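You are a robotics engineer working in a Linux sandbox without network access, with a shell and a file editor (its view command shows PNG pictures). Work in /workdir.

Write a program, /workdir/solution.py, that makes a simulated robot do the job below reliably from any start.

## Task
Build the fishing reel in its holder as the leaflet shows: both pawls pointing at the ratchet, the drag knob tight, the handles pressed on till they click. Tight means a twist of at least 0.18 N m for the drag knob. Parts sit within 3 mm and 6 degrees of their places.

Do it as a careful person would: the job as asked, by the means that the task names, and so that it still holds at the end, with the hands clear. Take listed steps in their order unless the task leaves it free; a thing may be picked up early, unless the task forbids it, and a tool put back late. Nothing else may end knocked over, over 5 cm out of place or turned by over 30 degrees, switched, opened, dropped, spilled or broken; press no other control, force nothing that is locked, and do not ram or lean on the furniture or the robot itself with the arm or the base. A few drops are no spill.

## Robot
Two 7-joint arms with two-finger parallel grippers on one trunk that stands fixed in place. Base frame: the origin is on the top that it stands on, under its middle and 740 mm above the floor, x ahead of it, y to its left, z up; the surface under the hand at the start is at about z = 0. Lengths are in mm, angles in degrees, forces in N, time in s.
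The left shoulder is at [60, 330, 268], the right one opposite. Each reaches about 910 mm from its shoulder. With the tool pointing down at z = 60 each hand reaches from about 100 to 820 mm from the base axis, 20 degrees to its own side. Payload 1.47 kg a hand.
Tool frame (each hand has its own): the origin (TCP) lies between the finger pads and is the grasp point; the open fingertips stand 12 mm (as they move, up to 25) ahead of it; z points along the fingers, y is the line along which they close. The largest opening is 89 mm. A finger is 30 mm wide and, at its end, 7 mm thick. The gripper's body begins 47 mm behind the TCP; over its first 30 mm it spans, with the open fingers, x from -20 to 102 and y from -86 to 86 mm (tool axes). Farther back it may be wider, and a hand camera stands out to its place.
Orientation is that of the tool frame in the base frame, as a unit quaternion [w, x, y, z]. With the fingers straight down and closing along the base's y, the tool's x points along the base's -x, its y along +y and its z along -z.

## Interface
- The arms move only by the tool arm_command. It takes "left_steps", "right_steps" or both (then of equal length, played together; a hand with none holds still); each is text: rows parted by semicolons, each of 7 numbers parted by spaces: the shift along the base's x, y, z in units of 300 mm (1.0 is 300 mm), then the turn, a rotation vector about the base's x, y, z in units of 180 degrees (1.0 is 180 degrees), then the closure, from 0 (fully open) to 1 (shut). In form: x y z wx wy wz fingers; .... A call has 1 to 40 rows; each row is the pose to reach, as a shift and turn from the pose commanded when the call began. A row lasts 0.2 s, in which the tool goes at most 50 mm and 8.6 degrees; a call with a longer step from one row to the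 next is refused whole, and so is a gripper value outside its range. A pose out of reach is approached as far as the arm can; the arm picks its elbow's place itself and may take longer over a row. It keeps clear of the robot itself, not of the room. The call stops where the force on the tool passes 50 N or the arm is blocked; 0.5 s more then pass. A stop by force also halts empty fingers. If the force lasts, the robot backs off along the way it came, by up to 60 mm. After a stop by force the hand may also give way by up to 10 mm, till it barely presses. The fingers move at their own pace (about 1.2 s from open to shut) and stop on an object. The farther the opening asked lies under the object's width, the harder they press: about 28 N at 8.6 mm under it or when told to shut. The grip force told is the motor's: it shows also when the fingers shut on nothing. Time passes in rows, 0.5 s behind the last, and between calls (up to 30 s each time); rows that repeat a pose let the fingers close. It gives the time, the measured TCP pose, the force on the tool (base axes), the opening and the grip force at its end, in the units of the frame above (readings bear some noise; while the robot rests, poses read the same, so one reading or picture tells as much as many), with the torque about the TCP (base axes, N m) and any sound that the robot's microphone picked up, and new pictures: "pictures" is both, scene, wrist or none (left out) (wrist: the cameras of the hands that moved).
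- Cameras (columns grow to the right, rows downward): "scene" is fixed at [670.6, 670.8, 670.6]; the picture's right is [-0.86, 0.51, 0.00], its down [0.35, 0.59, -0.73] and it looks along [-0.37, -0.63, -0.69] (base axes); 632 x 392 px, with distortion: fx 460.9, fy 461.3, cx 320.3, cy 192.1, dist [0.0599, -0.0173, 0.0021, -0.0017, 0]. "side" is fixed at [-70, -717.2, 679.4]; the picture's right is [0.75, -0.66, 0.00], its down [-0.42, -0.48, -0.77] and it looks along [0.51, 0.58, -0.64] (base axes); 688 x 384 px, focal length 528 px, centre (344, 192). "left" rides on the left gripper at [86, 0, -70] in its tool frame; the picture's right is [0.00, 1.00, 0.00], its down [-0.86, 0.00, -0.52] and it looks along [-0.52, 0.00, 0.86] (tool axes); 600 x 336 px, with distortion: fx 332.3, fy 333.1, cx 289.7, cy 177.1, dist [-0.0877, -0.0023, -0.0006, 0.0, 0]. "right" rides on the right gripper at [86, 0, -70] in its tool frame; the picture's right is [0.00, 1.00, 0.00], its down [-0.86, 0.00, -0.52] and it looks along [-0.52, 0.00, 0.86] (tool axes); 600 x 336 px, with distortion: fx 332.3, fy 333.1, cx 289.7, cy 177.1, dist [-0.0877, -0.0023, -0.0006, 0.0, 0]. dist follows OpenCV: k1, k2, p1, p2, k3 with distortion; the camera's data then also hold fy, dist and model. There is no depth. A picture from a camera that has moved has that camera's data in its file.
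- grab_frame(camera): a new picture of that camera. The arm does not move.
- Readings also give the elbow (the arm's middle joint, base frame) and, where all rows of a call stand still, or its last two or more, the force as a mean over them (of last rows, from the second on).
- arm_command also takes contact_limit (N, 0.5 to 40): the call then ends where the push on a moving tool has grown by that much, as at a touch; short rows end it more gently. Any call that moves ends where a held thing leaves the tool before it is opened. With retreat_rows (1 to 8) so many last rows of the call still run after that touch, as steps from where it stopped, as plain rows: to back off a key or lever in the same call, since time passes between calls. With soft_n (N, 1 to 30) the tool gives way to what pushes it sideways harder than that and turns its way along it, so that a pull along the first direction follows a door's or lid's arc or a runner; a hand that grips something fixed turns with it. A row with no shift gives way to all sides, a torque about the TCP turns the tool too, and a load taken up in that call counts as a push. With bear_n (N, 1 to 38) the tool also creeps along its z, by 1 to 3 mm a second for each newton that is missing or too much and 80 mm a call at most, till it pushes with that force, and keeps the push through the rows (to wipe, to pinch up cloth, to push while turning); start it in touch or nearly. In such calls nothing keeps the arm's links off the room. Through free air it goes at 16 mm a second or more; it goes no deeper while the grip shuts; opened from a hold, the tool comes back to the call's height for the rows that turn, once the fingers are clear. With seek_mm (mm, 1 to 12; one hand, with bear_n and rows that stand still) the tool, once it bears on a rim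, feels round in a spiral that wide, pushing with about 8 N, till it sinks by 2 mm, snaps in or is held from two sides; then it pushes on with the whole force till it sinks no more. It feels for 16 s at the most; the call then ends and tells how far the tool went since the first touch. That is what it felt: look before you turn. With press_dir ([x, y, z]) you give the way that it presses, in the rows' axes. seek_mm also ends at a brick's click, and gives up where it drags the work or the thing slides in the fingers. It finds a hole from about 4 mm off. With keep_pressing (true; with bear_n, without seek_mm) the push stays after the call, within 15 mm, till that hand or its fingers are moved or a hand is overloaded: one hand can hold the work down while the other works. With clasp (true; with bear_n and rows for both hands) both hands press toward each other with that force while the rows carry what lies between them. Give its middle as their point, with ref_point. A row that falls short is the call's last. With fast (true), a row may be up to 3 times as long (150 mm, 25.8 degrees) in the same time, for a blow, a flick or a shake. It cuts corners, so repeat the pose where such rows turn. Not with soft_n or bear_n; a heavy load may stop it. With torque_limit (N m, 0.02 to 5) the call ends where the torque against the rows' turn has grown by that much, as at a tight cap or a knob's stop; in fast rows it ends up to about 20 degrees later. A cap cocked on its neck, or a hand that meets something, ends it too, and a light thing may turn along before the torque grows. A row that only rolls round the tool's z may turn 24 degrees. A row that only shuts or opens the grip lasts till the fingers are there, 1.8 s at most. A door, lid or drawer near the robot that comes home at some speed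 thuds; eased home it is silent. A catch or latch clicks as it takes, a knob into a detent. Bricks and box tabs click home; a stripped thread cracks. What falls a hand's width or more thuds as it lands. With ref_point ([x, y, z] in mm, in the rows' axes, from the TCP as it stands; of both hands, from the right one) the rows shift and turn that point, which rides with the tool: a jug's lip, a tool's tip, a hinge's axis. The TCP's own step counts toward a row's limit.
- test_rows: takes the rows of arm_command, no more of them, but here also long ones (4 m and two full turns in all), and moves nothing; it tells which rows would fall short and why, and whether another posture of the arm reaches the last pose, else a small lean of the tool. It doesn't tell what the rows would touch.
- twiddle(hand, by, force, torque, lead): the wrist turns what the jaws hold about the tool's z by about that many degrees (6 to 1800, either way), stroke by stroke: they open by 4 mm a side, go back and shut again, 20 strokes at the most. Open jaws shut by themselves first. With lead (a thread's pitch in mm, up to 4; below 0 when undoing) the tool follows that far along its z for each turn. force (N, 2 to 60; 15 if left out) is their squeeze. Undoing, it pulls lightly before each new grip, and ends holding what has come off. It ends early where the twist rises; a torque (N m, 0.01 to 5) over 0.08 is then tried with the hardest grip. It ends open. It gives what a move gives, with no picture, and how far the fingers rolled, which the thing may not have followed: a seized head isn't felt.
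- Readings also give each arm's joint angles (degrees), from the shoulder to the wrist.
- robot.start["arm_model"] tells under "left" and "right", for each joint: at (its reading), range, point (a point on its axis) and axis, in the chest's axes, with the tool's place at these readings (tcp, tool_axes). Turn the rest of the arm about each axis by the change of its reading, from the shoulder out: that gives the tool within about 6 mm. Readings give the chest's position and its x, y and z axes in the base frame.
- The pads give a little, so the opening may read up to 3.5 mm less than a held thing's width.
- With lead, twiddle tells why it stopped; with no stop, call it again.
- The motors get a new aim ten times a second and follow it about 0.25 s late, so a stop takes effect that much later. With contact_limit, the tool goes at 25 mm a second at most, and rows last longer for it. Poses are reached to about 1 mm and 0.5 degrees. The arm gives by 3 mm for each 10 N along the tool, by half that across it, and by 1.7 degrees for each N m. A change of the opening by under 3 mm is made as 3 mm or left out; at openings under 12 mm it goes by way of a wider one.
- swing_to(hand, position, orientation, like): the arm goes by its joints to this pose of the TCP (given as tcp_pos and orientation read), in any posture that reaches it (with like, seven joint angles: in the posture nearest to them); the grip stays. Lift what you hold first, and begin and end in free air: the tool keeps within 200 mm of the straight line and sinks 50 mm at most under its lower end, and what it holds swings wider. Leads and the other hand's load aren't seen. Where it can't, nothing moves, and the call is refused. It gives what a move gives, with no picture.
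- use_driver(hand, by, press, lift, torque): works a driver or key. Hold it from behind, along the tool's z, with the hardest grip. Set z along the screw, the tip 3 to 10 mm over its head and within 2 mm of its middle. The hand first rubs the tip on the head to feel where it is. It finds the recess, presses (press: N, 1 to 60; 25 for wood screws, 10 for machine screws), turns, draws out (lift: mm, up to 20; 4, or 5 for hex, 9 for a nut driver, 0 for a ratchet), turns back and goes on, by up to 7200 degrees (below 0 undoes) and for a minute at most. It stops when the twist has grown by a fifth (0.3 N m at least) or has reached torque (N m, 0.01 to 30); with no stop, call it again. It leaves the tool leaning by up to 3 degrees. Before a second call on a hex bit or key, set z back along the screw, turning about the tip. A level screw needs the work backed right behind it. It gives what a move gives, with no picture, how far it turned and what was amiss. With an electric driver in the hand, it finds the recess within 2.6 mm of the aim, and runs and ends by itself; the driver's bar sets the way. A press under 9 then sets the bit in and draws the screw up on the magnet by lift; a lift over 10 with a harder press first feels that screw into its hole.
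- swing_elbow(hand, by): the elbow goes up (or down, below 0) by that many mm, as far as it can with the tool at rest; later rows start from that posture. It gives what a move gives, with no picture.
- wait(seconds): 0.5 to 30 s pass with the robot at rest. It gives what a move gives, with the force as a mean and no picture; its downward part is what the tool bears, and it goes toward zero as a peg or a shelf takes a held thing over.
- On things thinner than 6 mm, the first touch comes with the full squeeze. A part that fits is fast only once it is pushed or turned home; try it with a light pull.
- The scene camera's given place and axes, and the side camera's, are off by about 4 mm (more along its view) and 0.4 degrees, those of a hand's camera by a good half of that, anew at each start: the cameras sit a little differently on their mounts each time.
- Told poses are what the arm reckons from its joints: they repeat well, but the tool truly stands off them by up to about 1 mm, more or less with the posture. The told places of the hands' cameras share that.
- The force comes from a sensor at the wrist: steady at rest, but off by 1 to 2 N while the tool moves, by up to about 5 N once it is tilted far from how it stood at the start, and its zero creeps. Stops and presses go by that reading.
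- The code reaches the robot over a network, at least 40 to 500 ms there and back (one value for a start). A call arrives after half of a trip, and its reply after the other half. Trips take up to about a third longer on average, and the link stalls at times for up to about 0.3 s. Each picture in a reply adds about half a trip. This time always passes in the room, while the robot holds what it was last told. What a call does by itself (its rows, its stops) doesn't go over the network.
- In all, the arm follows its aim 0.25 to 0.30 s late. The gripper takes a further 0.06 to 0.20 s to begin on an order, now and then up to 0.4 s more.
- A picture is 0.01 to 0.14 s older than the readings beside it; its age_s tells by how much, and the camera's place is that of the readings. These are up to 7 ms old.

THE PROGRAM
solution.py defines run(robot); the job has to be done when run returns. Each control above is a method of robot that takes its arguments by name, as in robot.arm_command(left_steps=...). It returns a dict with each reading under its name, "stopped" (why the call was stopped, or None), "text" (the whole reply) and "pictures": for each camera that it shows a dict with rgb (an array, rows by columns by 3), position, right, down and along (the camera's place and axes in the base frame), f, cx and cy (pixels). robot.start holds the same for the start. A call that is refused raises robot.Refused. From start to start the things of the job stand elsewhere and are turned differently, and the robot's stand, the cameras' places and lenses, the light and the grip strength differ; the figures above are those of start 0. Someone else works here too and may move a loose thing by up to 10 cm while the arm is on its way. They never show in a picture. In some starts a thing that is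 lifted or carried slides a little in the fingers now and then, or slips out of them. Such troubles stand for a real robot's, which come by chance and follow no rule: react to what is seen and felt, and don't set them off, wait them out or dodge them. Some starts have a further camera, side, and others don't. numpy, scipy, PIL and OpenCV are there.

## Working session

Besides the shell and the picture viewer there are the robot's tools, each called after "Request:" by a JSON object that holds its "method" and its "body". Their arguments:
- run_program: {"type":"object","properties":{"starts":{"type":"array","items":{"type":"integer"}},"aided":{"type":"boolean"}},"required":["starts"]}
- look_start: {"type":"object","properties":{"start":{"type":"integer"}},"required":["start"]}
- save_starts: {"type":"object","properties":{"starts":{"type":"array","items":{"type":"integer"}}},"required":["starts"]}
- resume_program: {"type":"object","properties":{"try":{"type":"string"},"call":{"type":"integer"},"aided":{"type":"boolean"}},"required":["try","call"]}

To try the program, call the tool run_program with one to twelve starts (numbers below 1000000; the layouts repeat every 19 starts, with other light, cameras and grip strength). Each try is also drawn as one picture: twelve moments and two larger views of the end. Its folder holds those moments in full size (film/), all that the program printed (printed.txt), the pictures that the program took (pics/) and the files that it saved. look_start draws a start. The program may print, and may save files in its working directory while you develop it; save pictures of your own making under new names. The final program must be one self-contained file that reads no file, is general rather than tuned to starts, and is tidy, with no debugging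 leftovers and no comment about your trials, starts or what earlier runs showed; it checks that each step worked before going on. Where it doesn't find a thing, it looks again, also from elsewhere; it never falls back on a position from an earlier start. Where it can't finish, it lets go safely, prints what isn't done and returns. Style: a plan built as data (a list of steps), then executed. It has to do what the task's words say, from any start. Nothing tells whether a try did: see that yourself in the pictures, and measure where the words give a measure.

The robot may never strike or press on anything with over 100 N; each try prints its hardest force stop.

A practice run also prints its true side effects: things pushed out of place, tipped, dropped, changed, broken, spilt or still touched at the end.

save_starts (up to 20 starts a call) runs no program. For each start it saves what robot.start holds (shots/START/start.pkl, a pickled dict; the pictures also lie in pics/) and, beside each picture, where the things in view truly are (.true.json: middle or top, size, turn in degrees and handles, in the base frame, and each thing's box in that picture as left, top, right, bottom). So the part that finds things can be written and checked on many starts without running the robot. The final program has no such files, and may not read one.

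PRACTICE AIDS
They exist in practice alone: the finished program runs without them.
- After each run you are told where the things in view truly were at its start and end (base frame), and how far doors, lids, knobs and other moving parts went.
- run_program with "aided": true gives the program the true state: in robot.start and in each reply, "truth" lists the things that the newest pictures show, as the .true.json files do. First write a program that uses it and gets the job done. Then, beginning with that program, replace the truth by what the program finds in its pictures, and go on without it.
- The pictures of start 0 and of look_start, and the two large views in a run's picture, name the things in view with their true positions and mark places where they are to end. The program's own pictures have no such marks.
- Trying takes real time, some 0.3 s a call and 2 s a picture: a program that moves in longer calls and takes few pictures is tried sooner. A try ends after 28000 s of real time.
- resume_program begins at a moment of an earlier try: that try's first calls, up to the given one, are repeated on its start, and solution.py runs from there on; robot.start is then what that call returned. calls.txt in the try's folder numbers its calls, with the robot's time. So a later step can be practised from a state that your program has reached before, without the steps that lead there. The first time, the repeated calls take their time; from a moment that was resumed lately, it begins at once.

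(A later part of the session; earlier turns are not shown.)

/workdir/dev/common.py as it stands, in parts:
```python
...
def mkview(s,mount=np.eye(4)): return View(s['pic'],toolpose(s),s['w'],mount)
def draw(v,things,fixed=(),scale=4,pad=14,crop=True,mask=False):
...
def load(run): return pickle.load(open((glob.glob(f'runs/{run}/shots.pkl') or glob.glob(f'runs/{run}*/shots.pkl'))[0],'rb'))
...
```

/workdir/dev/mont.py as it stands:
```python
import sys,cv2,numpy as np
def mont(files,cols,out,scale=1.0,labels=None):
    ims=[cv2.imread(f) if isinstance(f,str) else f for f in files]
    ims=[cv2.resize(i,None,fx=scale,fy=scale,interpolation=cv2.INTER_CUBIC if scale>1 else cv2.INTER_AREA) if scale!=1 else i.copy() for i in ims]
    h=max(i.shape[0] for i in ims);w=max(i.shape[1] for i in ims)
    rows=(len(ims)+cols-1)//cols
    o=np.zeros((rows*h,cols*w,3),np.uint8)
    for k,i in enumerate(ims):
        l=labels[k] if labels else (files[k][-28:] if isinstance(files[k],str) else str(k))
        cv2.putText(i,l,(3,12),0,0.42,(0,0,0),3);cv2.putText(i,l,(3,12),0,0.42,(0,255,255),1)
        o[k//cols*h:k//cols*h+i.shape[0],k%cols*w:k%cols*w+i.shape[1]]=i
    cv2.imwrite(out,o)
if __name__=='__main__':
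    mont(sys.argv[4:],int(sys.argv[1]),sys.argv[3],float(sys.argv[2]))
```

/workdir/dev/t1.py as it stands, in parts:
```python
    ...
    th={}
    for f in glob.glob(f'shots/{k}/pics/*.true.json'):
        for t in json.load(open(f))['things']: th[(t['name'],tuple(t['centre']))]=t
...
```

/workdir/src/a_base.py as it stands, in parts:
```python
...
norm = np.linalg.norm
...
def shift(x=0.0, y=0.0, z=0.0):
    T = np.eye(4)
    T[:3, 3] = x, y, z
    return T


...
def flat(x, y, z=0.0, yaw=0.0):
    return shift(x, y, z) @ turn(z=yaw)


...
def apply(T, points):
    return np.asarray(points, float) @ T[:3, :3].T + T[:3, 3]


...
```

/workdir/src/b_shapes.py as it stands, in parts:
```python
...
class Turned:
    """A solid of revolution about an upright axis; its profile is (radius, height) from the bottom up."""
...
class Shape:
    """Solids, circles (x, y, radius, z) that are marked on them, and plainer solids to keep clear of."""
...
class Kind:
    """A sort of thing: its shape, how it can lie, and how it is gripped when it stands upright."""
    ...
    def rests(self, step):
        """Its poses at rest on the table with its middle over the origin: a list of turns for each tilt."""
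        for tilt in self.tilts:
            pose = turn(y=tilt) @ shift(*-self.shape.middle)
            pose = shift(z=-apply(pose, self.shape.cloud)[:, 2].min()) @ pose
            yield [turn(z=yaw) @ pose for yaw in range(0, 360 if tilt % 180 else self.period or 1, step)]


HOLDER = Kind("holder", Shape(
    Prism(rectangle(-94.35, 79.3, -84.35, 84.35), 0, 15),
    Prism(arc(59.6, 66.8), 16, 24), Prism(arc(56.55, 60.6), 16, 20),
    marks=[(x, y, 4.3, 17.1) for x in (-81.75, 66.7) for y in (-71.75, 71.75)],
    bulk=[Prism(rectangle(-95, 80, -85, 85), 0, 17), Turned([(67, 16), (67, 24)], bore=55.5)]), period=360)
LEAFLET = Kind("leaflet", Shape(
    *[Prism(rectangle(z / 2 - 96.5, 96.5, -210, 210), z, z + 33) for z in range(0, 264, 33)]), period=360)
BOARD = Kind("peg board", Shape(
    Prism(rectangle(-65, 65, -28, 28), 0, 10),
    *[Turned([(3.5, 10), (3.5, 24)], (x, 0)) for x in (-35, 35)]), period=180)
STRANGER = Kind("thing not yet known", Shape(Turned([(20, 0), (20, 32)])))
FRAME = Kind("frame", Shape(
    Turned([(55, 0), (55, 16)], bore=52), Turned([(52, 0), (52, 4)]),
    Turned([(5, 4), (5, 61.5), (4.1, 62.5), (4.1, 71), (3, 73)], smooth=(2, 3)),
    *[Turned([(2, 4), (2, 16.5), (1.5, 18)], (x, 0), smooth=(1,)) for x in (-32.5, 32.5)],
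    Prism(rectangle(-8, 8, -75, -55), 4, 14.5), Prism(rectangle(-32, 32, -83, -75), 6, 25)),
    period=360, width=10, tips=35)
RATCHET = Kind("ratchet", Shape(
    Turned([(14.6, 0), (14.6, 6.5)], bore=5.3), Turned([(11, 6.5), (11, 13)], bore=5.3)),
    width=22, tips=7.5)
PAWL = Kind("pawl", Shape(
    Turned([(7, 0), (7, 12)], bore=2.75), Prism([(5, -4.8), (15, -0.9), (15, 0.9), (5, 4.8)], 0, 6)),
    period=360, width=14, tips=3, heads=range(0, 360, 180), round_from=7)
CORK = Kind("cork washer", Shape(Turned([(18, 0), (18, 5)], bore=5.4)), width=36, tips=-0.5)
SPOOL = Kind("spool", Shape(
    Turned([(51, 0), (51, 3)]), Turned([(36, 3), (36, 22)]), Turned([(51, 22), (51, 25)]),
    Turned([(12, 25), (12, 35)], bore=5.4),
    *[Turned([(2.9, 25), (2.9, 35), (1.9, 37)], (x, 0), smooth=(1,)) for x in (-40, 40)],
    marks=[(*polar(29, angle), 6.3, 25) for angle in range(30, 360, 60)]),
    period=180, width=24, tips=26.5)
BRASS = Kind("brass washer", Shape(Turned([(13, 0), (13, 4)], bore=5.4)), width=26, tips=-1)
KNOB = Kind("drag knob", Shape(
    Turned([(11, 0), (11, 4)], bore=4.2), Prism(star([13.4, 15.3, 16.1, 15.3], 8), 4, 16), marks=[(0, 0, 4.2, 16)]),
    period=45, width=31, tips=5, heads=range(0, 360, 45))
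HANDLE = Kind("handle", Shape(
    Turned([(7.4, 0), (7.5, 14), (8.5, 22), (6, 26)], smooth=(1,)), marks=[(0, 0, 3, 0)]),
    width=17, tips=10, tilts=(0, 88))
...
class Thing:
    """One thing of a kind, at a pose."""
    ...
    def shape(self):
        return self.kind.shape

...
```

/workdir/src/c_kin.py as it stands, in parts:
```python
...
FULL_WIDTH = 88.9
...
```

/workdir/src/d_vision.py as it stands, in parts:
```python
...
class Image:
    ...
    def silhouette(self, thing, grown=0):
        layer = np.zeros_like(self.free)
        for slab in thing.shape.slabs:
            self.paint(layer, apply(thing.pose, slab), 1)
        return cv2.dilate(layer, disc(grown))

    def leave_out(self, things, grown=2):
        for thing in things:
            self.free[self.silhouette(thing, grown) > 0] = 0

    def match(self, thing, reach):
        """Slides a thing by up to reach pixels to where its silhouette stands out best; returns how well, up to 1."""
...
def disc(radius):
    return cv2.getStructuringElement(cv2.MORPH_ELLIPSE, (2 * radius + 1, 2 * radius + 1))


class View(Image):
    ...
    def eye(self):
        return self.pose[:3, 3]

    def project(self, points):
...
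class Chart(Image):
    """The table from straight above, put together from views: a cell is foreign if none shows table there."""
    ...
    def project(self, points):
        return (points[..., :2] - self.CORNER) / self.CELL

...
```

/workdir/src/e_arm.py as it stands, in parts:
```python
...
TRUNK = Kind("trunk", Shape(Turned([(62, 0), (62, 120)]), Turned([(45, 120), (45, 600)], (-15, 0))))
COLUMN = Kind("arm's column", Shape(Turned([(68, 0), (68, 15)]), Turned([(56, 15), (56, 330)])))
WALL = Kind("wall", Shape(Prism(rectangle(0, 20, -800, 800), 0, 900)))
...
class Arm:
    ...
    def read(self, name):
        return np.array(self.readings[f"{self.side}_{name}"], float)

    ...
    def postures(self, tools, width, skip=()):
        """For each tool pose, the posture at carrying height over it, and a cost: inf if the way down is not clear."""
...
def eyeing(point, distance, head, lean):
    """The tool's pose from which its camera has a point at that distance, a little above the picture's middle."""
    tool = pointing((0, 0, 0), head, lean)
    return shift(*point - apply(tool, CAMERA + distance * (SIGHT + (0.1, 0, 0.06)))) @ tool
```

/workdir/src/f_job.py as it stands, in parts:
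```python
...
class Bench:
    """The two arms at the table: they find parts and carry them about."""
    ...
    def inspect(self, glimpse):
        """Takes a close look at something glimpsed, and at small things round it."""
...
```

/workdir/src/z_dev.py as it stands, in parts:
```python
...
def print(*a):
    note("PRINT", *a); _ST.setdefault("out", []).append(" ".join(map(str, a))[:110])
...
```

```bash
cd /workdir; cat src/z_dev.py dev/build.sh dev/common.py dev/t5.py; ls runs/013_start0 runs/013_start0/pics | head -40; for k in 0 1 4; do grep -v reply runs/013_start$k/log.txt | grep -n specks | cut -c1-900; done
```

```text
import pickle, time, traceback, builtins
np.set_printoptions(suppress=True, precision=2, linewidth=250)
_LOG = open("log.txt", "w"); _SH = []; _ST = {}
def _f(a):
    if isinstance(a, Thing): return a.kind.name + _f(a.pose)
    if isinstance(a, np.ndarray) and a.shape == (4, 4): return "[%.2f %.2f %.2f y%.1f t%.1f]" % (*a[:3, 3], yaw_of(a), tilt_of(a))
    if isinstance(a, (float, np.floating)): return "%.2f" % a
    if isinstance(a, (list, tuple)): return "[" + " ".join(map(_f, a)) + "]"
    return str(a)
def note(*a):
    _LOG.write("%6.1f #%d c%d " % (_ST["r"]["clock"], len(_SH) - 1, _ST["n"]) + " ".join(map(_f, a)) + "\n"); _LOG.flush()
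def ranking(tries, scores):
    out = {}
    for t, s in sorted(zip(tries, scores), key=lambda p: -p[1]):
        out.setdefault((t.kind.name, round(tilt_of(t.pose)), int(np.sign(t.pose[:2, 2] @ tries[int(np.argmax(scores))].pose[:2, 2]))), (t, s))
    return list(out.values())[:4]
def print(*a):
    note("PRINT", *a); _ST.setdefault("out", []).append(" ".join(map(str, a))[:110])
_look, _take, _init = Arm.look, Arm.take_reply, Bench.__init__
def _look2(self):
    g = self.robot.grab_frame(camera=self.side); _ST["n"] += 1; r = self.readings; s = self.side
    _SH.append(dict(side=s, pic=g["pictures"][s], p=r[s + "_tcp_pos"], q=r[s + "_orientation"], w=r[s + "_width"], J=r[s + "_joint angles"], truth=g.get("truth"), mount=self.mount, clock=r["clock"],
                    load=self.load and (self.load.kind.name, self.load.pose), things=[(t.kind.name, t.pose) for t in self.room.things], reel=[(t.kind.name, t.pose) for t in self.room.reel]))
    return View(g["pictures"][s], self.tool, float(self.read("width")), self.mount)
def _take2(self, reply):
    _ST["n"] += 1; _ST["r"] = reply
    extra = {k: v for k, v in reply.items() if not k.startswith(("left_", "right_", "chest")) and k not in ("text", "clock", "pictures", "truth", "stopped")}
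    if extra or (reply["stopped"] and "as at a touch" not in reply["stopped"]): note("reply", self.side, reply["stopped"], extra, reply[self.side + "_tcp_pos"])
    return _take(self, reply)
Arm.look, Arm.take_reply = _look2, _take2
_run = run
def run(robot):
    _ST.update(r=robot.start, n=0)
    try: _run(robot)
    except Exception:
        note(traceback.format_exc()); print(traceback.format_exc()[-105:])
    finally:
        pickle.dump(_SH, open("shots.pkl", "wb")); builtins.print("\n".join(_ST.get("out", [])[-5:]))
#!/bin/bash
cd /workdir
if [ "$1" = final ]; then cat src/[a-y]_*.py | grep -v '^ *note(' > solution.py; else cat src/[a-z]_*.py > solution.py; fi
python3 -m py_compile solution.py && wc -l solution.py
import pickle,time,json,glob,sys
sys.path.insert(0,'dev')
from mont import mont
exec(''.join(open(f).read() for f in sorted(glob.glob('src/[a-y]_*.py'))))
np.set_printoptions(suppress=True,precision=2,linewidth=170)
def toolpose(s):
    q=s['q'];T=shift(*s['p']);T[:3,:3]=Rotation.from_quat([*q[1:],q[0]]).as_matrix();return T
def mkview(s,mount=np.eye(4)): return View(s['pic'],toolpose(s),s['w'],mount)
def draw(v,things,fixed=(),scale=4,pad=14,crop=True,mask=False):
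    im=cv2.resize(v.image[...,::-1].astype(np.uint8),None,fx=scale,fy=scale,interpolation=cv2.INTER_CUBIC);U=[np.zeros((0,2))]
    for t in things:
        P,_=v.edges(t,[*things,*fixed]);uv=v.project(apply(t.pose,P));U.append(uv)
        for u in uv: cv2.circle(im,tuple(np.round((u+.5)*scale-.5).astype(int)),1 if scale>2 else 0,(0,255,0),-1)
    if mask:
        cs,_=cv2.findContours(cv2.resize(v.free,None,fx=scale,fy=scale),cv2.RETR_LIST,cv2.CHAIN_APPROX_SIMPLE);cv2.drawContours(im,cs,-1,(255,255,0),1)
    U=np.vstack(U)
    if not crop or not len(U): return im
    lo=np.maximum((U.min(0)-pad)*scale,0).astype(int);hi=((U.max(0)+pad)*scale).astype(int)
    return im[lo[1]:hi[1],lo[0]:hi[0]]
def load(run): return pickle.load(open((glob.glob(f'runs/{run}/shots.pkl') or glob.glob(f'runs/{run}*/shots.pkl'))[0],'rb'))
def vismask(v,t,others):
    P,_=t.shape.edges(apply(inv(t.pose),v.eye));Q,_=v.edges(t,[t,*others])
    s=set(map(tuple,Q));return np.array([tuple(p) in s for p in P])
def refine(sets,build,par,sig,reaches=(6,4,3,2,2,1.5,1.5),verbose=True,viewsig=0):
    """sets: list of (views, mount or None); build(q,i)->things"""
    par=dict(par);sig=dict(sig)
    for i,(V,m) in enumerate(sets):
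        if m is None:
            for k in range(6): par.setdefault(f'm{i}_{k}',0);sig[f'm{i}_{k}']=2.5 if k<3 else .25
        if viewsig:
            for j in range(len(V)):
                for c in range(3): par[f'v{i}_{j}_{c}']=0;sig[f'v{i}_{j}_{c}']=viewsig
    keys=list(sig);x0=np.array([par[k] for k in keys],float);x=x0.copy();S=np.array([sig[k] for k in keys],float)
    def setup(x,only=None):
        q=dict(par);q.update(zip(keys,x));out=[]
        for i,(V,m) in enumerate(sets):
            th=build(q,i);M=nudge([q[f'm{i}_{k}'] for k in range(6)]) if m is None else m
            for j,v in enumerate(V):
                v.pose=shift(*[q.get(f'v{i}_{j}_{c}',0) for c in range(3)])@v.told@M;out+=[(v,t,[o for o in th if o is not t]) for t in th]
        return q,out
    for reach in reaches:
        q,L=setup(x);obs=[]
        for v,t,o in L:
            k=vismask(v,t,o);P,Tn=t.shape.edges(apply(inv(t.pose),v.eye))
            obs.append((k,*v.snap(apply(t.pose,P[k]),Tn[k]@t.pose[:3,:3].T,reach)) if k.any() else None)
        def res(x):
            q,L=setup(x);return np.concatenate([((v.project(apply(t.pose,t.shape.edges(apply(inv(t.pose),v.eye))[0][o[0]]))-o[1])*o[2]).sum(1) for (v,t,_),o in zip(L,obs) if o])
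        r=res(x);g=np.concatenate([o[3] for o in obs if o]);J=[]
        for i in range(len(x)):
            try: J.append((res(x+1e-5*np.eye(len(x))[i])-r)/1e-5)
            except IndexError: J.append(-(res(x-1e-5*np.eye(len(x))[i])-r)/1e-5)
        J=np.array(J).T;dx=np.zeros(len(x))
        for it in range(8):
            e=r+J@dx;w=g/(1+(e/(0.25*reach))**2)
            H=J.T@(J*w[:,None])+np.diag(1/S**2);dx=np.linalg.solve(H,-J.T@(w*r)-(x-x0)/S**2)
        x=x+dx
    q,L=setup(x);sd=np.sqrt(np.diag(inv(H)))
    if verbose:
        print('n',len(r),'met',np.mean(g*np.exp(-.5*(e/.7)**2)).round(2),'med',np.median(np.abs(e[g>.5])).round(3))
        print('  '+', '.join('%s %.2f(%.2f)'%(k,a,b) for k,a,b in zip(keys,x,sd) if k[0]!='v' or verbose>1))
    return q,L
def note(*a,**k): pass
exec(open('dev/common.py').read())
def note(*a): pass
K={'reel frame':FRAME,'brass ratchet':RATCHET,'steel pawl':PAWL,'cork washer':CORK,'reel spool':SPOOL,'brass washer':BRASS,'drag knob':KNOB,'reel handle':HANDLE,'peg board':BOARD,'fishing reel leaflet':LEAFLET}
for k in map(int,sys.argv[1:]):
    S=load(f'011_start{k}' if k!=1 else '011_start1/../011_start1');T={}
    for s in S:
        for t in s['truth']: T[(t['name'],tuple(t['centre']))]=t
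    class R: start=pickle.load(open(f'shots/{k}/start.pkl','rb'))
    b=Bench(R);room=b.room;V=[mkview(s) for s in S[:8]]
    for v in V: v.leave_out(room.body)
    c=room.chart=Chart(V)
    room.reel=[c.search(HOLDER,[flat(350,0)],250)[0]];room.furniture=[c.search(LEAFLET,[flat(620,0,0,y) for y in range(-24,25,2)],120)[0],Thing(WALL,shift(c.far_edge))]
    for t in T.values():
        kd=K.get(t['name'])
        if kd in(None,LEAFLET): continue
        P=flat(*t['centre'][:2],t['foot_top_z'][0] if not t['tilt'] else 0,t['yaw'])
        if kd is FRAME: P=P@shift(0,14)
        if kd is PAWL: P=P@shift(-4)
        if t['tilt']: P=P@list(HANDLE.rests(360))[1][0]
        room.loose.append(Thing(kd,P))
    out=[];t0=time.time()
    for st in PLAN:
        if not isinstance(st,Put): continue
        p=[t for t in room.loose if t.kind is st.kind][0];base=last(b,st.on)
        goals=[base.pose@st.seat@turn(z=y) for y in range(0,360,15 if st.turns_free else st.kind.period)]
        w=b.way_for(p,goals);tag=''
        if not w:
            try: w=b.way_aside(p,goals);tag='ASIDE'
            except Trouble: out.append(f'{st.kind.name} NONE {p.middle}');room.reel.append(Thing(st.kind,goals[0]));continue
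        out.append(f'{st.kind.name[:3]}:{w.arm.side[0]}{oddness(w.start):.0f}/{oddness(w.end):.0f}{tag}');room.loose.remove(p);room.reel.append(Thing(st.kind,goals[0]))
    print(k,round(c.far_edge),' '.join(out),round(time.time()-t0))
runs/013_start0:
calls.txt
film
film.png
log.txt
pics
printed.txt
shots.pkl
solution.py

runs/013_start0/pics:
000_left.json
000_left.png
000_right.json
000_right.png
000_scene.json
000_scene.png
000_side.json
000_side.png
007_left.json
007_left.png
010_left.json
010_left.png
012_left.json
012_left.png
015_left.json
015_left.png
017_left.json
017_left.png
022_right.json
022_right.png
024_right.json
024_right.png
027_right.json
027_right.png
030_right.json
030_right.png
032_right.json
032_right.png
036_right.json
7:  37.4 #9 c26 specks [[262.5 182.5] [ 215.  -217.5] [512.5 175. ] [ 522.89 -405.79] [ 270.76 -358.61] [ -78.59 -251.61] [ -94.91 -229.35] [ 424.56 -220.28] [748.79  88.28] [418.97 238.46] [366.6  305.77] [461.55 346.17] [727.65 447.83] [671.79 512.88]] 782.50
41: 200.8 #44 c137 specks [[ 212.5 -215. ] [512.5 175. ] [ -73.37 -597.83] [ 519.58 -404.15] [ 270.41 -355.77] [ 420.86 -219.81] [-79.73 -92.96] [-65.47 106.77] [420.36 237.86] [367.21 307.21] [462.44 346.15] [-65.05 416.3 ] [725.1 447.3] [671.9  512.02]] 777.50
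7:  44.1 #9 c26 specks [[210.  95.] [ 330.  -352.5] [435.  102.5] [ 459.8  -407.33] [ 213.   -341.34] [ 247.03 -235.06] [ 722.5 -140. ] [368.84 217.97] [310.18 226.34] [287.51 292.93] [673.63 401.99] [621.98 463.79] [ 54.83 574.3 ] [129.38 563.36] [404.87 556.58] [364.07 560.19] [ 17.88 583.38] [135.66 586.97] [ 19.27 618.6 ] [132.38 625.79] [218.75 628.06] [242.   630.58]] 732.50
49: 228.6 #42 c131 specks [[ 330.  -352.5] [432.5 102.5] [ 460.5  -407.06] [ 209.7 -342.5] [ 246.89 -236.97] [721.91 -94.67] [308.12 224.43] [367.32 216.52] [286.95 291.71] [670.22 402.31] [619.71 461.73] [  1.39 552.85] [ 19.79 555.  ] [ 63.75 552.5 ] [409.77 561.31] [287.92 584.17] [495.88 609.5 ] [469.76 624.29]] 735.00
67: 317.3 #61 c184 specks [[ 327.5 -352.5] [432.5 102.5] [ 461.25 -407.44] [ 212.5 -342.8] [ 246.96 -236.88] [366.69 217.15] [308.06 224.38] [286.87 290.82] [-40.61 326.43] [672.71 402.1 ] [620.62 463.34] [ -3.77 551.53] [111.59 561.44] [244.77 616.22] [109.78 620.72] [377.14 625.79]] 735.00
91: 424.7 #80 c243 specks [[ 330.  -352.5] [432.5 102.5] [ 461.14 -406.88] [ 212.5 -342.8] [ 246.94 -236.03] [366.79 216.9 ] [308.29 224.45] [286.08 291.61] [673.06 401.68] [621.14 463.01] [-36.5  550.75] [ 60.33 562.5 ] [ 89.39 552.35] [144.5  570.49] [341.  555.5] [507.37 555.31] [ 25.   568.19] [159.69 601.88] [245.17 602.17] [103.82 612.5 ] [132.6  626.06] [241.03 630.38] [ 97.6  630.48]] 735.00
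115: 516.8 #100 c299 specks [[ 330.  -352.5] [432.5 102.5] [ 460.45 -407.18] [ 212.06 -342.77] [ 245.52 -239.01] [721.8  -89.07] [308.26 224.71] [367.26 216.77] [286.78 291.71] [670.1  402.27] [618.52 461.76] [-72.9  561.72] [  1.45 553.16] [ 72.17 551.67] [198.17 553.67] [407.72 562.68] [289.54 582.78] [496.38 613.12]] 735.00
7:  40.2 #9 c26 specks [[257.5 142.5] [ 220. -240.] [472.5 162.5] [ 465.53 -405.68] [ 462.   -311.68] [ 475.22 -256.58] [ -75.29 -253.46] [ -87.89 -104.57] [-93.8   94.78] [-73.09 104.97] [387.03 231.49] [-77.13 239.23] [216.47 280.32] [275.5  338.39] [-62.5  393.75] [723.61 450.26] [669.92 513.7 ] [252.6  629.42]] 772.50
```

```bash
cd /workdir; cat > dev/t6.py <<'E'
exec(open('dev/common.py').read())
import glob
# where do the parts lie in all layouts
for k in range(19):
    T={}
    for f in glob.glob(f'shots/{k}/pics/*.true.json'):
        d=json.load(open(f))
        for t in (d if isinstance(d,list) else d.get('things',d.get('truth'))): T[(t['name'],tuple(t['centre']))]=t
    print(k,' '.join('%s(%d,%d)'%(t['name'].replace('reel ','').replace('brass ','b')[:4],*t['centre'][:2]) for t in sorted(T.values(),key=lambda t:t['name'])))
E
python3 dev/t6.py; grep -v reply runs/013_start1/log.txt | sed -n 22,70p | cut -c1-250
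```

```text
0 brat(462,346) bwas(528,143) cork(497,206) drag(420,-219) fish(667,-141) peg (512,174) fram(275,171) hand(271,-356) hand(519,-404) spoo(215,-217) stee(369,306) stee(421,236)
1 brat(286,292) bwas(438,69) cork(424,138) drag(246,-233) fish(615,-170) peg (431,103) fram(200,90) hand(212,-341) hand(458,-406) spoo(329,-351) stee(365,216) stee(307,223)
2 brat(326,435) bwas(415,257) cork(435,324) drag(433,-126) fish(665,610) fish(715,550) fish(631,56) peg (425,291) fram(287,222) hand(336,-369) hand(544,-218) spoo(285,-129) stee(268,353) stee(403,396)
3 brat(372,184) bwas(504,164) cork(462,220) drag(475,-219) fish(667,-71) peg (483,192) fram(210,96) hand(206,-269) hand(373,-391) spoo(358,-285) stee(365,256) stee(324,266)
4 brat(277,335) bwas(459,129) cork(489,192) drag(470,-259) fish(665,510) fish(715,450) fish(656,-77) peg (474,161) fram(252,129) hand(460,-314) hand(462,-407) spoo(221,-240) stee(219,280) stee(389,230)
5 brat(317,355) bwas(447,184) cork(448,254) drag(452,-246) fish(641,128) peg (447,219) fram(234,188) hand(340,-219) hand(359,-332) spoo(395,-116) stee(359,249) stee(376,360)
6 brat(186,185) bwas(464,211) cork(444,278) drag(486,-124) fish(665,610) fish(640,91) peg (454,245) fram(246,444) hand(373,-236) hand(409,-310) spoo(164,-141) stee(276,247) stee(376,218)
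7 brat(310,150) bwas(472,116) cork(463,185) drag(379,-239) fish(669,-50) peg (467,150) fram(146,88) hand(205,-230) hand(391,-405) spoo(496,-185) stee(284,94) stee(551,278)
8 brat(284,317) bwas(387,46) cork(363,112) drag(450,-259) fish(665,400) fish(615,460) fish(600,-166) peg (375,79) fram(223,82) hand(354,-271) hand(374,-435) spoo(207,-401) stee(211,264) stee(480,118)
9 brat(45,229) bwas(345,124) cork(308,183) drag(367,-251) fish(565,510) fish(615,450) fish(541,-39) peg (326,154) fram(441,348) hand(72,-214) hand(362,-341) spoo(249,-280) stee(151,216) stee(231,219)
10 brat(356,358) bwas(463,131) cork(463,201) drag(415,-198) fish(665,510) fish(715,450) fish(642,-35) peg (463,166) fram(332,156) hand(296,-348) hand(436,-276) spoo(579,-347) stee(188,308) stee(464,313)
11 brat(287,196) bwas(380,6) cork(396,74) drag(468,-275) fish(653,-175) peg (388,40) fram(190,70) hand(415,-306) hand(381,-417) spoo(377,-517) stee(409,229) stee(580,100)
12 brat(354,358) bwas(497,124) cork(493,193) drag(445,-269) fish(656,9) peg (495,159) fram(148,57) hand(288,-272) hand(374,-369) spoo(164,-217) stee(291,243) stee(318,113)
13 brat(36,153) bwas(426,96) cork(405,163) drag(463,-148) fish(615,460) fish(665,400) fish(614,-38) peg (416,129) fram(282,121) hand(464,-285) hand(527,-409) spoo(250,-283) stee(269,289) stee(360,294)
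14 brat(315,358) bwas(414,166) cork(417,236) drag(401,-173) fish(573,44) peg (415,201) fram(237,174) hand(262,-318) hand(405,-366) spoo(282,-161) stee(239,302) stee(553,286)
15 brat(91,-78) bwas(460,-5) cork(465,65) drag(358,-373) fish(645,-88) peg (463,30) fram(227,169) hand(165,-253) hand(445,-415) spoo(267,-496) stee(326,24) stee(369,154)
16 brat(146,185) bwas(522,118) cork(543,185) drag(387,-239) fish(616,-161) peg (532,151) fram(299,127) hand(158,-243) hand(245,-387) spoo(268,-228) stee(378,243) stee(311,323)
17 brat(344,376) bwas(422,94) cork(404,162) drag(509,-142) fish(659,-54) peg (413,128) fram(209,182) hand(374,-373) hand(548,-315) spoo(380,-226) stee(308,299) stee(502,219)
18 brat(270,490) bwas(407,182) cork(409,252) drag(421,-130) fish(665,610) fish(644,38) peg (408,217) fram(254,257) hand(186,-234) hand(298,-301) spoo(120,-142) stee(322,364) stee(396,453)
 128.9 #24 c77 check frame[325.48 -100.85 14.19 y-88.6 t0.2] 0.65 [ 0.66  0.02 -1.75] 1.02
 128.9 #24 c77 STEP put the ratchet on the frame 0
 134.1 #25 c80 recognise [ 247.03 -235.06   16.  ] [[drag knob[246.84 -232.70 0.00 y28.3 t0.0] 0.71] [cork washer[245.38 -229.18 0.00 y0.0 t0.0] 0.25] [ratchet[246.30 -230.78 0.00 y0.0 t0.0] 0.18]] 0.83
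 138.6 #26 c83 recognise [310.18 226.34  16.  ] [[pawl[309.73 226.79 -0.00 y-115.4 t0.0] 0.73]] 0.86
 138.6 #26 c83 recognise [368.84 217.97  16.  ] [[pawl[369.13 218.42 0.00 y-147.6 t0.0] 0.72]] 0.87
 138.6 #26 c83 recognise [287.51 292.93  16.  ] [[drag knob[286.69 288.73 0.00 y15.3 t0.0] 0.36] [cork washer[286.61 294.24 0.00 y0.0 t0.0] 0.30]] 0.85
 140.6 #26 c84 refused left [  16.4  -33.8   -3.6  157.7    9.    59.5 -111.5] [ 71.9   39.83   3.6   72.74   5.52  60.57 -47.91] it found no way there; nothing moved
 143.5 #26 c85 refused left [ 38.7   3.    5.5 115.2   6.8  60.2 -79.6] [ 71.9   39.83   3.6   72.74   5.52  60.57 -47.91] it found no way there; nothing moved
 145.3 #26 c86 refused left [ 53.2  21.3   7.2  94.1   4.8  60.4 -63. ] [ 71.9   39.83   3.6   72.74   5.52  60.57 -47.91] it found no way there; nothing moved
 145.3 #26 c86 PRINT put the ratchet on the frame: the arm cannot go there: it found no way there; nothing moved
 145.3 #26 c86 STEP put the ratchet on the frame 1
 155.1 #27 c90 recognise [ 213.   -341.34   16.  ] [[handle[213.20 -328.51 7.73 y-92.7 t88.0] 0.55] [handle[212.39 -353.76 7.73 y89.1 t88.0] 0.36] [handle[212.39 -338.32 0.00 y0.0 t0.0] 0.16] [ratchet[215.51 -339.33 0.00 y0.0 t0.0] 0.14]] 0.74
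 164.3 #28 c94 recognise [ 54.83 574.3   16.  ] [] 0.34
 164.3 #28 c94 recognise [ 17.88 583.38  16.  ] [] 0.26
 164.3 #28 c94 recognise [ 19.27 618.6   16.  ] [] 0.20
 171.5 #29 c97 recognise [129.38 563.36  16.  ] [] 0.14
 171.5 #29 c97 recognise [135.66 586.97  16.  ] [] 0.13
 171.5 #29 c97 recognise [132.38 625.79  16.  ] [] 0.28
 171.5 #29 c97 recognise [218.75 628.06  16.  ] [[pawl[225.62 637.92 -0.00 y-135.2 t0.0] 0.11] [handle[225.21 634.05 0.00 y0.0 t0.0] 0.09]] 0.42
 171.5 #29 c97 recognise [242.   630.58  16.  ] [[pawl[224.91 633.55 0.00 y31.6 t0.0] 0.10] [handle[225.22 634.05 0.00 y0.0 t0.0] 0.09]] 0.44
 180.6 #30 c101 recognise [ 459.8  -407.33   16.  ] [[handle[448.05 -413.41 7.73 y33.3 t88.0] 0.53] [handle[468.22 -398.49 7.73 y-140.6 t88.0] 0.36] [ratchet[455.05 -405.55 0.00 y0.0 t0.0] 0.16]] 0.75
 186.6 #31 c105 recognise [364.07 560.19  16.  ] [[pawl[381.26 560.94 0.00 y161.5 t0.0] 0.13] [handle[391.16 564.39 7.73 y-163.1 t88.0] 0.08]] 0.44
 186.6 #31 c105 recognise [404.87 556.58  16.  ] [[pawl[389.86 562.40 0.00 y-8.9 t0.0] 0.12] [handle[378.07 565.28 7.73 y-19.3 t88.0] 0.07]] 0.44
 191.0 #32 c108 recognise [621.98 463.79  16.  ] [[cork washer[612.73 455.37 0.00 y0.0 t0.0] 0.26] [drag knob[614.94 458.92 0.00 y16.4 t0.0] 0.26]] 0.88
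 191.0 #32 c108 recognise [673.63 401.99  16.  ] [[cork washer[667.29 394.80 0.00 y0.0 t0.0] 0.33] [drag knob[665.78 397.53 0.00 y0.4 t0.0] 0.27]] 0.90
 228.6 #42 c131 chart spool [ 330.  -352.5] 0.00 0.87
 228.6 #42 c131 chart peg board [432.5 102.5] 102.00 0.87
 228.6 #42 c131 specks [[ 330.  -352.5] [432.5 102.5] [ 460.5  -407.06] [ 209.7 -342.5] [ 246.89 -236.97] [721.91 -94.67] [308.12 224.43] [367.32 216.52] [286.95 291.71] [670.22 402.31] [619.71 461.73] [  1.39 552.85] [ 19.79 555.  ] [ 63.75 552.5 ] 
 232.7 #43 c134 recognise [ 246.89 -236.97   16.  ] [[drag knob[246.99 -232.79 0.00 y28.8 t0.0] 0.66] [cork washer[249.50 -234.32 0.00 y0.0 t0.0] 0.22] [ratchet[247.16 -234.73 0.00 y0.0 t0.0] 0.17]] 0.78
 232.7 #43 c134 recognise [ 209.7 -342.5   16. ] [[handle[214.19 -328.08 7.73 y-93.0 t88.0] 0.63] [handle[213.27 -353.27 7.73 y88.9 t88.0] 0.46]] 0.81
 237.8 #44 c137 recognise [308.12 224.43  16.  ] [[pawl[310.11 226.60 0.00 y-115.6 t0.0] 0.62] [handle[310.02 226.38 0.00 y0.0 t0.0] 0.27]] 0.83
 237.8 #44 c137 recognise [367.32 216.52  16.  ] [[pawl[369.56 218.41 0.00 y-145.9 t0.0] 0.73]] 0.87
 241.3 #45 c140 recognise [286.95 291.71  16.  ] [[cork washer[285.73 288.51 0.00 y0.0 t0.0] 0.24]] 0.87
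 251.4 #46 c144 recognise [  1.39 552.85  16.  ] [] 0.22
 251.4 #46 c144 recognise [ 19.79 555.    16.  ] [] 0.22
 251.4 #46 c144 recognise [ 63.75 552.5   16.  ] [] 0.22
 260.0 #47 c148 recognise [ 460.5  -407.06   16.  ] [[handle[448.18 -413.59 7.73 y33.2 t88.0] 0.53] [handle[468.36 -398.56 7.73 y-140.4 t88.0] 0.35] [ratchet[455.31 -405.72 0.00 y0.0 t0.0] 0.15]] 0.75
 266.6 #48 c152 recognise [287.92 584.17  16.  ] [] 0.00
 270.5 #49 c155 recognise [409.77 561.31  16.  ] [[pawl[417.53 561.73 0.00 y22.5 t0.0] 0.15] [handle[405.17 559.71 7.73 y19.6 t88.0] 0.09]] 0.43
 275.7 #50 c158 recognise [619.71 461.73  16.  ] [[cork washer[613.20 455.16 0.00 y0.0 t0.0] 0.25] [drag knob[615.30 458.60 0.00 y-1.0 t0.0] 0.25]] 0.86
 275.7 #50 c158 recognise [670.22 402.31  16.  ] [[cork washer[667.41 394.79 0.00 y0.0 t0.0] 0.31] [drag knob[666.06 397.58 0.00 y30.6 t0.0] 0.28]] 0.89
 279.8 #51 c161 recognise [469.76 624.29  16.  ] [[pawl[463.36 607.43 0.00 y-16.6 t0.0] 0.13] [handle[455.09 606.22 7.73 y-1.9 t88.0] 0.08]] 0.45
 279.8 #51 c161 recognise [495.88 609.5   16.  ] [[pawl[496.76 608.34 0.00 y-20.7 t0.0] 0.08] [handle[465.34 610.49 7.73 y-13.8 t88.0] 0.07]] 0.43
 317.3 #61 c184 chart spool [ 327.5 -352.5] 0.00 0.73
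 317.3 #61 c184 chart peg board [432.5 102.5] 102.00 0.89
 317.3 #61 c184 specks [[ 327.5 -352.5] [432.5 102.5] [ 461.25 -407.44] [ 212.5 -342.8] [ 246.96 -236.88] [366.69 217.15] [308.06 224.38] [286.87 290.82] [-40.61 326.43] [672.71 402.1 ] [620.62 463.34] [ -3.77 551.53] [111.59 561.44] [244.77 616.22] 
 322.3 #61 c186 PRINT put the ratchet on the frame: there is no clear way for the arm
 322.3 #61 c186 STEP put the ratchet on the frame 2
 326.4 #62 c189 recognise [-40.61 326.43  16.  ] [] 0.28
```

```bash
cd /workdir; cat > dev/t7.py <<'E'
exec(open('dev/common.py').read())
ims=[]
for run,i in (('013_start0',31),('013_start1',26),('013_start1',45)):
    s=load(run)[i];v=mkview(s,s['mount'])
    t=[t for t in s['truth'] if 'ratchet' in t['name']][0];print(t)
    th=Thing(RATCHET,flat(*t['centre'][:2]))
    ims.append(draw(v,[th],scale=8,pad=10))
    ims.append(draw(v,[th],scale=8,pad=10)*0)
    uv=v.project(apply(th.pose,th.shape.cloud));lo=(uv.min(0)-10).astype(int);hi=(uv.max(0)+10).astype(int)
    ims[-1]=cv2.resize(v.image[lo[1]:hi[1],lo[0]:hi[0],::-1].astype(np.uint8),None,fx=8,fy=8,interpolation=cv2.INTER_CUBIC)
import inspect;print(inspect.getsource(mont))
cv2.imwrite('dev/o.png',mont(ims,4))
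E
python3 dev/t7.py
```

```text
{'name': 'brass ratchet', 'centre': [462.0, 346.0, 7.0], 'size': [32.0, 32.0, 13.0], 'yaw': -123.0, 'tilt': 0, 'foot_top_z': [0.0, 13.0]}
{'name': 'brass ratchet', 'centre': [286.0, 292.0, 7.0], 'size': [32.0, 32.0, 13.0], 'yaw': 0.0, 'tilt': 0, 'foot_top_z': [0.0, 13.0]}
{'name': 'brass ratchet', 'centre': [286.0, 292.0, 7.0], 'size': [32.0, 32.0, 13.0], 'yaw': 0.0, 'tilt': 0, 'foot_top_z': [0.0, 13.0]}
def mont(files,cols,out,scale=1.0,labels=None):
    ims=[cv2.imread(f) if isinstance(f,str) else f for f in files]
    ims=[cv2.resize(i,None,fx=scale,fy=scale,interpolation=cv2.INTER_CUBIC if scale>1 else cv2.INTER_AREA) if scale!=1 else i.copy() for i in ims]
    h=max(i.shape[0] for i in ims);w=max(i.shape[1] for i in ims)
    rows=(len(ims)+cols-1)//cols
    o=np.zeros((rows*h,cols*w,3),np.uint8)
    for k,i in enumerate(ims):
        l=labels[k] if labels else (files[k][-28:] if isinstance(files[k],str) else str(k))
        cv2.putText(i,l,(3,12),0,0.42,(0,0,0),3);cv2.putText(i,l,(3,12),0,0.42,(0,255,255),1)
        o[k//cols*h:k//cols*h+i.shape[0],k%cols*w:k%cols*w+i.shape[1]]=i
    cv2.imwrite(out,o)
Traceback (most recent call last):
  File "/workdir/dev/t7.py", line 12, in <module>
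    cv2.imwrite('dev/o.png',mont(ims,4))
                            ~~~~^^^^^^^
TypeError: mont() missing 1 required positional argument: 'out'
```

```bash
cd /workdir; sed -i "s/^cv2.imwrite('dev\/o.png',mont(ims,4))/mont(ims,4,'dev\/o.png')/; /import inspect/d" dev/t7.py; python3 dev/t7.py >/dev/null
```

```text
(no output)
```

View /workdir/dev/o.png

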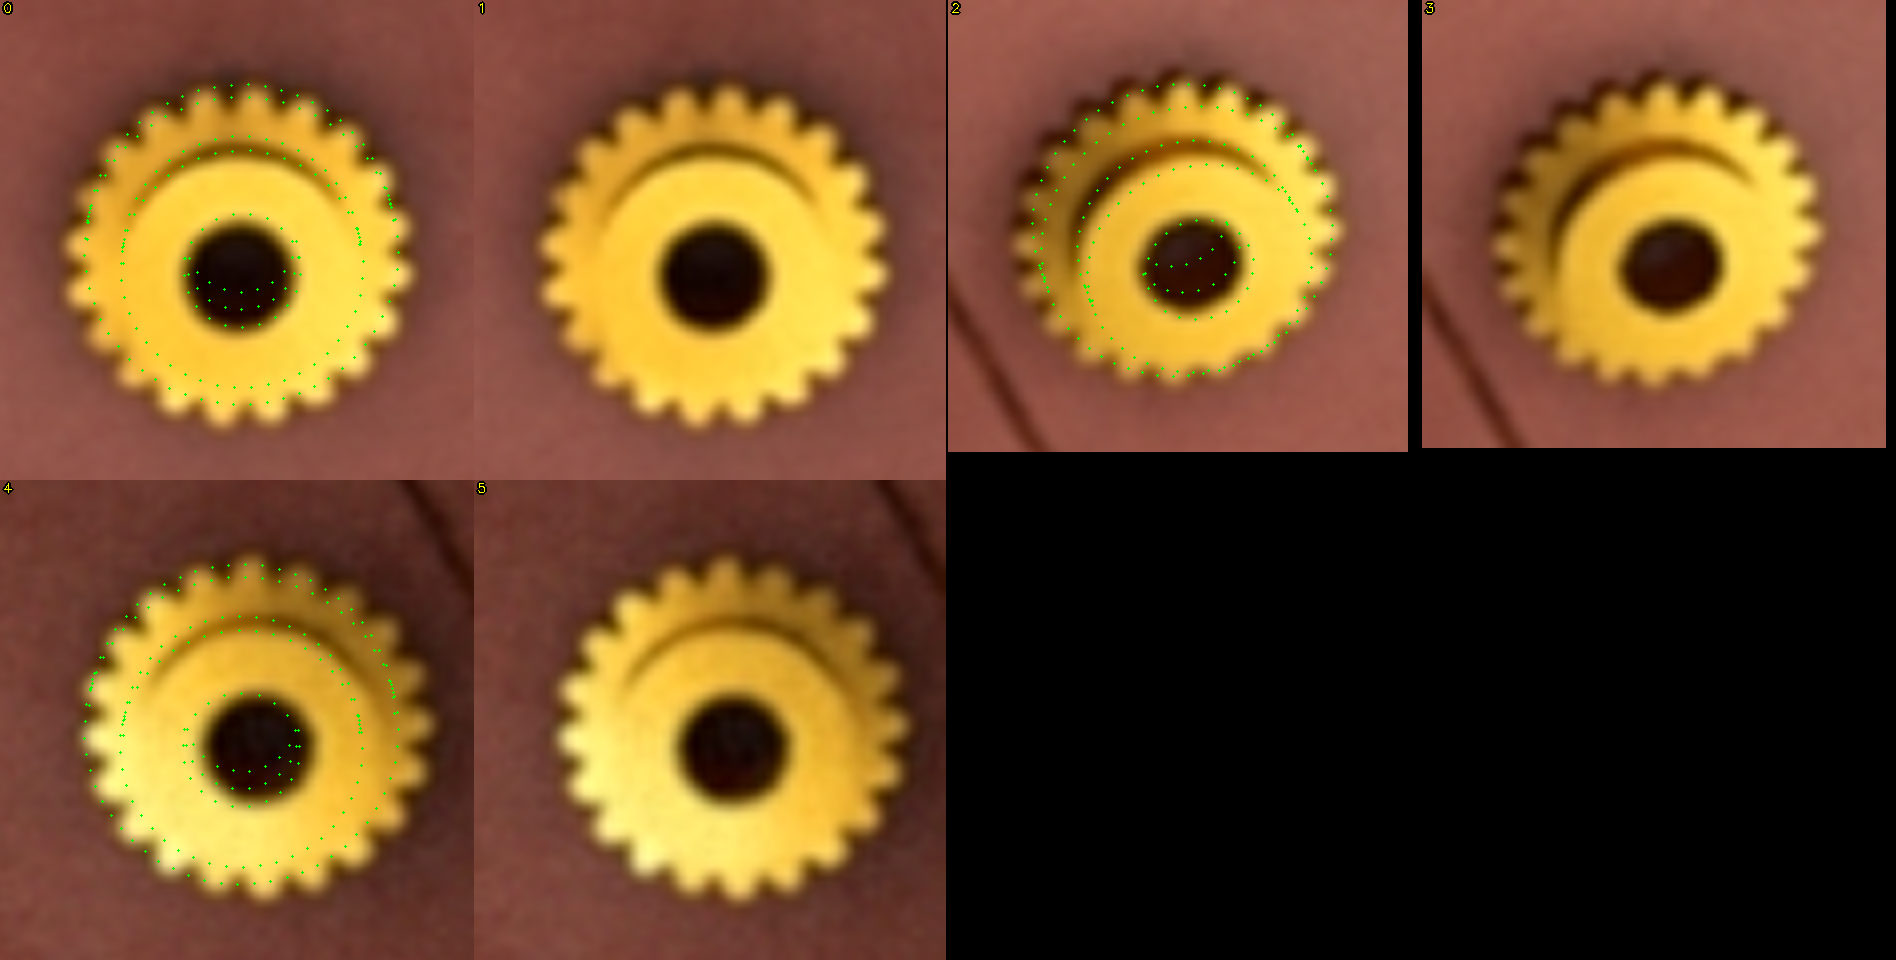

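```bash
cd /workdir; cat > dev/t8.py <<'E'
exec(open('dev/common.py').read())
K={'reel frame':FRAME,'brass ratchet':RATCHET,'steel pawl':PAWL,'cork washer':CORK,'reel spool':SPOOL,'brass washer':BRASS,'drag knob':KNOB,'reel handle':HANDLE}
BOB=Kind('bob',Shape(Turned([(12,0),(12,20)])))
out={}
for run in sorted(glob.glob('runs/011_start*'))+sorted(glob.glob('runs/013_start*')):
    S=pickle.load(open(run+'/shots.pkl','rb'))
    for s in S[:30]:
        v=None
        for t in s['truth'] or []:
            kd=K.get(t['name'],BOB if 'bob' in t['name'] or 'float' in t['name'] else None)
            if kd in (None,FRAME,SPOOL): continue
            v=v or mkview(s,s.get('mount',np.eye(4)))
            P=flat(*t['centre'][:2],t['foot_top_z'][0] if not t['tilt'] else 0,t['yaw'])
            if kd is PAWL: P=P@shift(-4)
            if t['tilt'] and kd is HANDLE: P=P@list(HANDLE.rests(360))[1][0]
            th=Thing(kd,P)
            if norm(v.project(th.middle)-v.centre)>200 or v.match(th,6)<0.5: continue
            m=cv2.erode(v.silhouette(th),disc(1))*v.free>0
            if m.sum()<30: continue
            ring=(cv2.dilate(v.silhouette(th),disc(25))*v.free>0)&(v.foreign<.3)
            c=np.log(np.median(v.image[m],0)+6);tb=np.log(np.median(v.image[ring],0)+6)
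            out.setdefault(kd.name,[]).append([c[0]-c[1],c[1]-c[2],c[1]-tb[1],(c[0]-c[1])-(tb[0]-tb[1]),(c[1]-c[2])-(tb[1]-tb[2]),tb[0]-tb[1],tb[1]-tb[2]])
for k,a in out.items():
    a=np.array(a);print(k,len(a));print(np.nanpercentile(a,[0,5,50,95,100],0).T.round(2).tolist())
print({t['name'] for s in load('013_start4') for t in s['truth']})
E
python3 dev/t8.py
cat > dev/t9.py <<'E'
exec(open('dev/common.py').read())
KK={k.name:k for k in (HOLDER,LEAFLET,BOARD,STRANGER,FRAME,RATCHET,PAWL,CORK,SPOOL,BRASS,KNOB,HANDLE,TRUNK,COLUMN,WALL)}
def bench_at(k,s):
    class R: start=pickle.load(open(f'shots/{k}/start.pkl','rb'))
    b=Bench(R);room=b.room
    for n,p in s['things'][3:]: room.furniture.append(Thing(KK[n],p))
    return b
if __name__=='__main__':
  for k,i,pt in ((4,25,(-87.89,-104.57,16)),(0,25,(-78.59,-251.61,16))):
    s=load(f'013_start{k}')[i];b=bench_at(k,s);print(s['J'],s['p'])
    for arm in b.arms:
        tools=[eyeing(np.array(pt),240,h,l) for l in (-10,-31,10,28) for h in range(0,360,30)]
        J,c=arm.postures(tools,FULL_WIDTH);print(arm.side,c.min(),J[c.argmin()])
E
python3 dev/t9.py
```

```text
[58.3, 1.9, -2.3, 127.9, -14.0, 44.3, 66.0] [351.4, -50.2, 164.6]
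left 48.83276211984837 [133.77  22.5   -6.93 102.79 -20.26  73.48 -43.99]
right 28.68256178546132 [134.94   4.71  -0.63 125.39  -7.45  77.11 -12.29]
[56.1, 1.7, -0.1, 128.0, -14.2, 44.5, 65.1] [350.5, -49.5, 164.8]
left 64.60086138812747 [126.28  47.76 -11.13  63.54 -16.45  83.16 -58.23]
right 13.741065949800845 [150.24 -13.39   0.   145.06   0.1   76.33   0.17]Traceback (most recent call last):
  File "/workdir/dev/t8.py", line 12, in <module>
    v=v or mkview(s,s.get('mount',np.eye(4)))
           ~~~~~~^^^^^^^^^^^^^^^^^^^^^^^^^^^^
  File "<string>", line 8, in mkview
  File "<string>", line 7, in toolpose
KeyError: 'q'
```

```bash
cd /workdir; sed -i "s/        v=None$/        v=None\n        if 'q' not in s: continue/" dev/t8.py; python3 dev/t8.py; cat > dev/t10.py <<'E'
exec(open('dev/t9.py').read().split("if __name__")[0])
ims=[]
for k in (0,1,4):
    S=load(f'013_start{k}');b=bench_at(k,dict(things=[]));V=[mkview(s) for s in S[:10]]
    for v in V: v.leave_out(b.room.body)
    c=Chart(V);im=np.dstack([c.foreign*255*c.free,c.foreign*255*c.free,c.foreign*255*c.free+80*(1-c.free)]).astype(np.uint8)
    cv2.polylines(im,[c.table],True,(0,255,0));ims.append(im[::-1].copy())
    if k==1: ims2=[s['pic']['rgb'][...,::-1] for s in S[:3]]
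mont(ims+ims2,3,'dev/o.png')
E
python3 dev/t10.py
```

```text
ratchet 40
[[0.01, 0.04, 0.21, 0.4, 0.5], [0.21, 0.31, 0.9, 1.29, 1.34], [0.06, 0.24, 0.65, 0.92, 0.95], [-0.49, -0.44, -0.3, -0.19, -0.14], [0.12, 0.22, 0.79, 1.16, 1.2], [0.47, 0.47, 0.52, 0.63, 0.65], [0.07, 0.07, 0.13, 0.19, 0.21]]
pawl 84
[[-0.03, 0.01, 0.06, 0.1, 0.12], [-0.05, -0.03, 0.02, 0.07, 0.1], [0.26, 0.44, 0.76, 0.87, 0.89], [-0.59, -0.56, -0.5, -0.43, -0.42], [-0.17, -0.15, -0.12, -0.09, -0.08], [0.43, 0.47, 0.56, 0.61, 0.65], [0.06, 0.08, 0.14, 0.2, 0.23]]
drag knob 53
[[0.0, 0.04, 0.11, 0.2, 0.23], [-0.05, -0.01, 0.07, 0.15, 0.19], [-0.57, -0.54, -0.3, 0.24, 0.33], [-0.54, -0.5, -0.45, -0.41, -0.31], [-0.13, -0.12, -0.08, -0.06, -0.04], [0.43, 0.48, 0.57, 0.65, 0.66], [0.04, 0.07, 0.14, 0.24, 0.27]]
handle 72
[[0.0, 0.0, 0.11, 0.24, 0.37], [0.02, 0.03, 0.22, 0.31, 0.33], [-0.08, 0.12, 0.88, 1.03, 1.13], [-0.64, -0.52, -0.44, -0.34, -0.23], [-0.23, -0.19, 0.08, 0.15, 0.17], [0.39, 0.45, 0.54, 0.64, 0.7], [0.04, 0.07, 0.14, 0.24, 0.26]]
bob 12
[[0.03, 0.03, 0.06, 0.08, 0.09], [0.01, 0.01, 0.07, 0.11, 0.11], [1.03, 1.04, 1.14, 1.19, 1.22], [-0.62, -0.61, -0.59, -0.53, -0.53], [-0.12, -0.11, -0.1, -0.06, -0.06], [0.58, 0.6, 0.64, 0.67, 0.69], [0.1, 0.11, 0.14, 0.2, 0.21]]
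{'fishing bobber', 'drag knob', 'brass ratchet', 'brass washer', 'peg board', 'reel spool', 'fishing reel leaflet', 'reel frame', 'steel pawl', 'cork washer', 'reel handle'}
```

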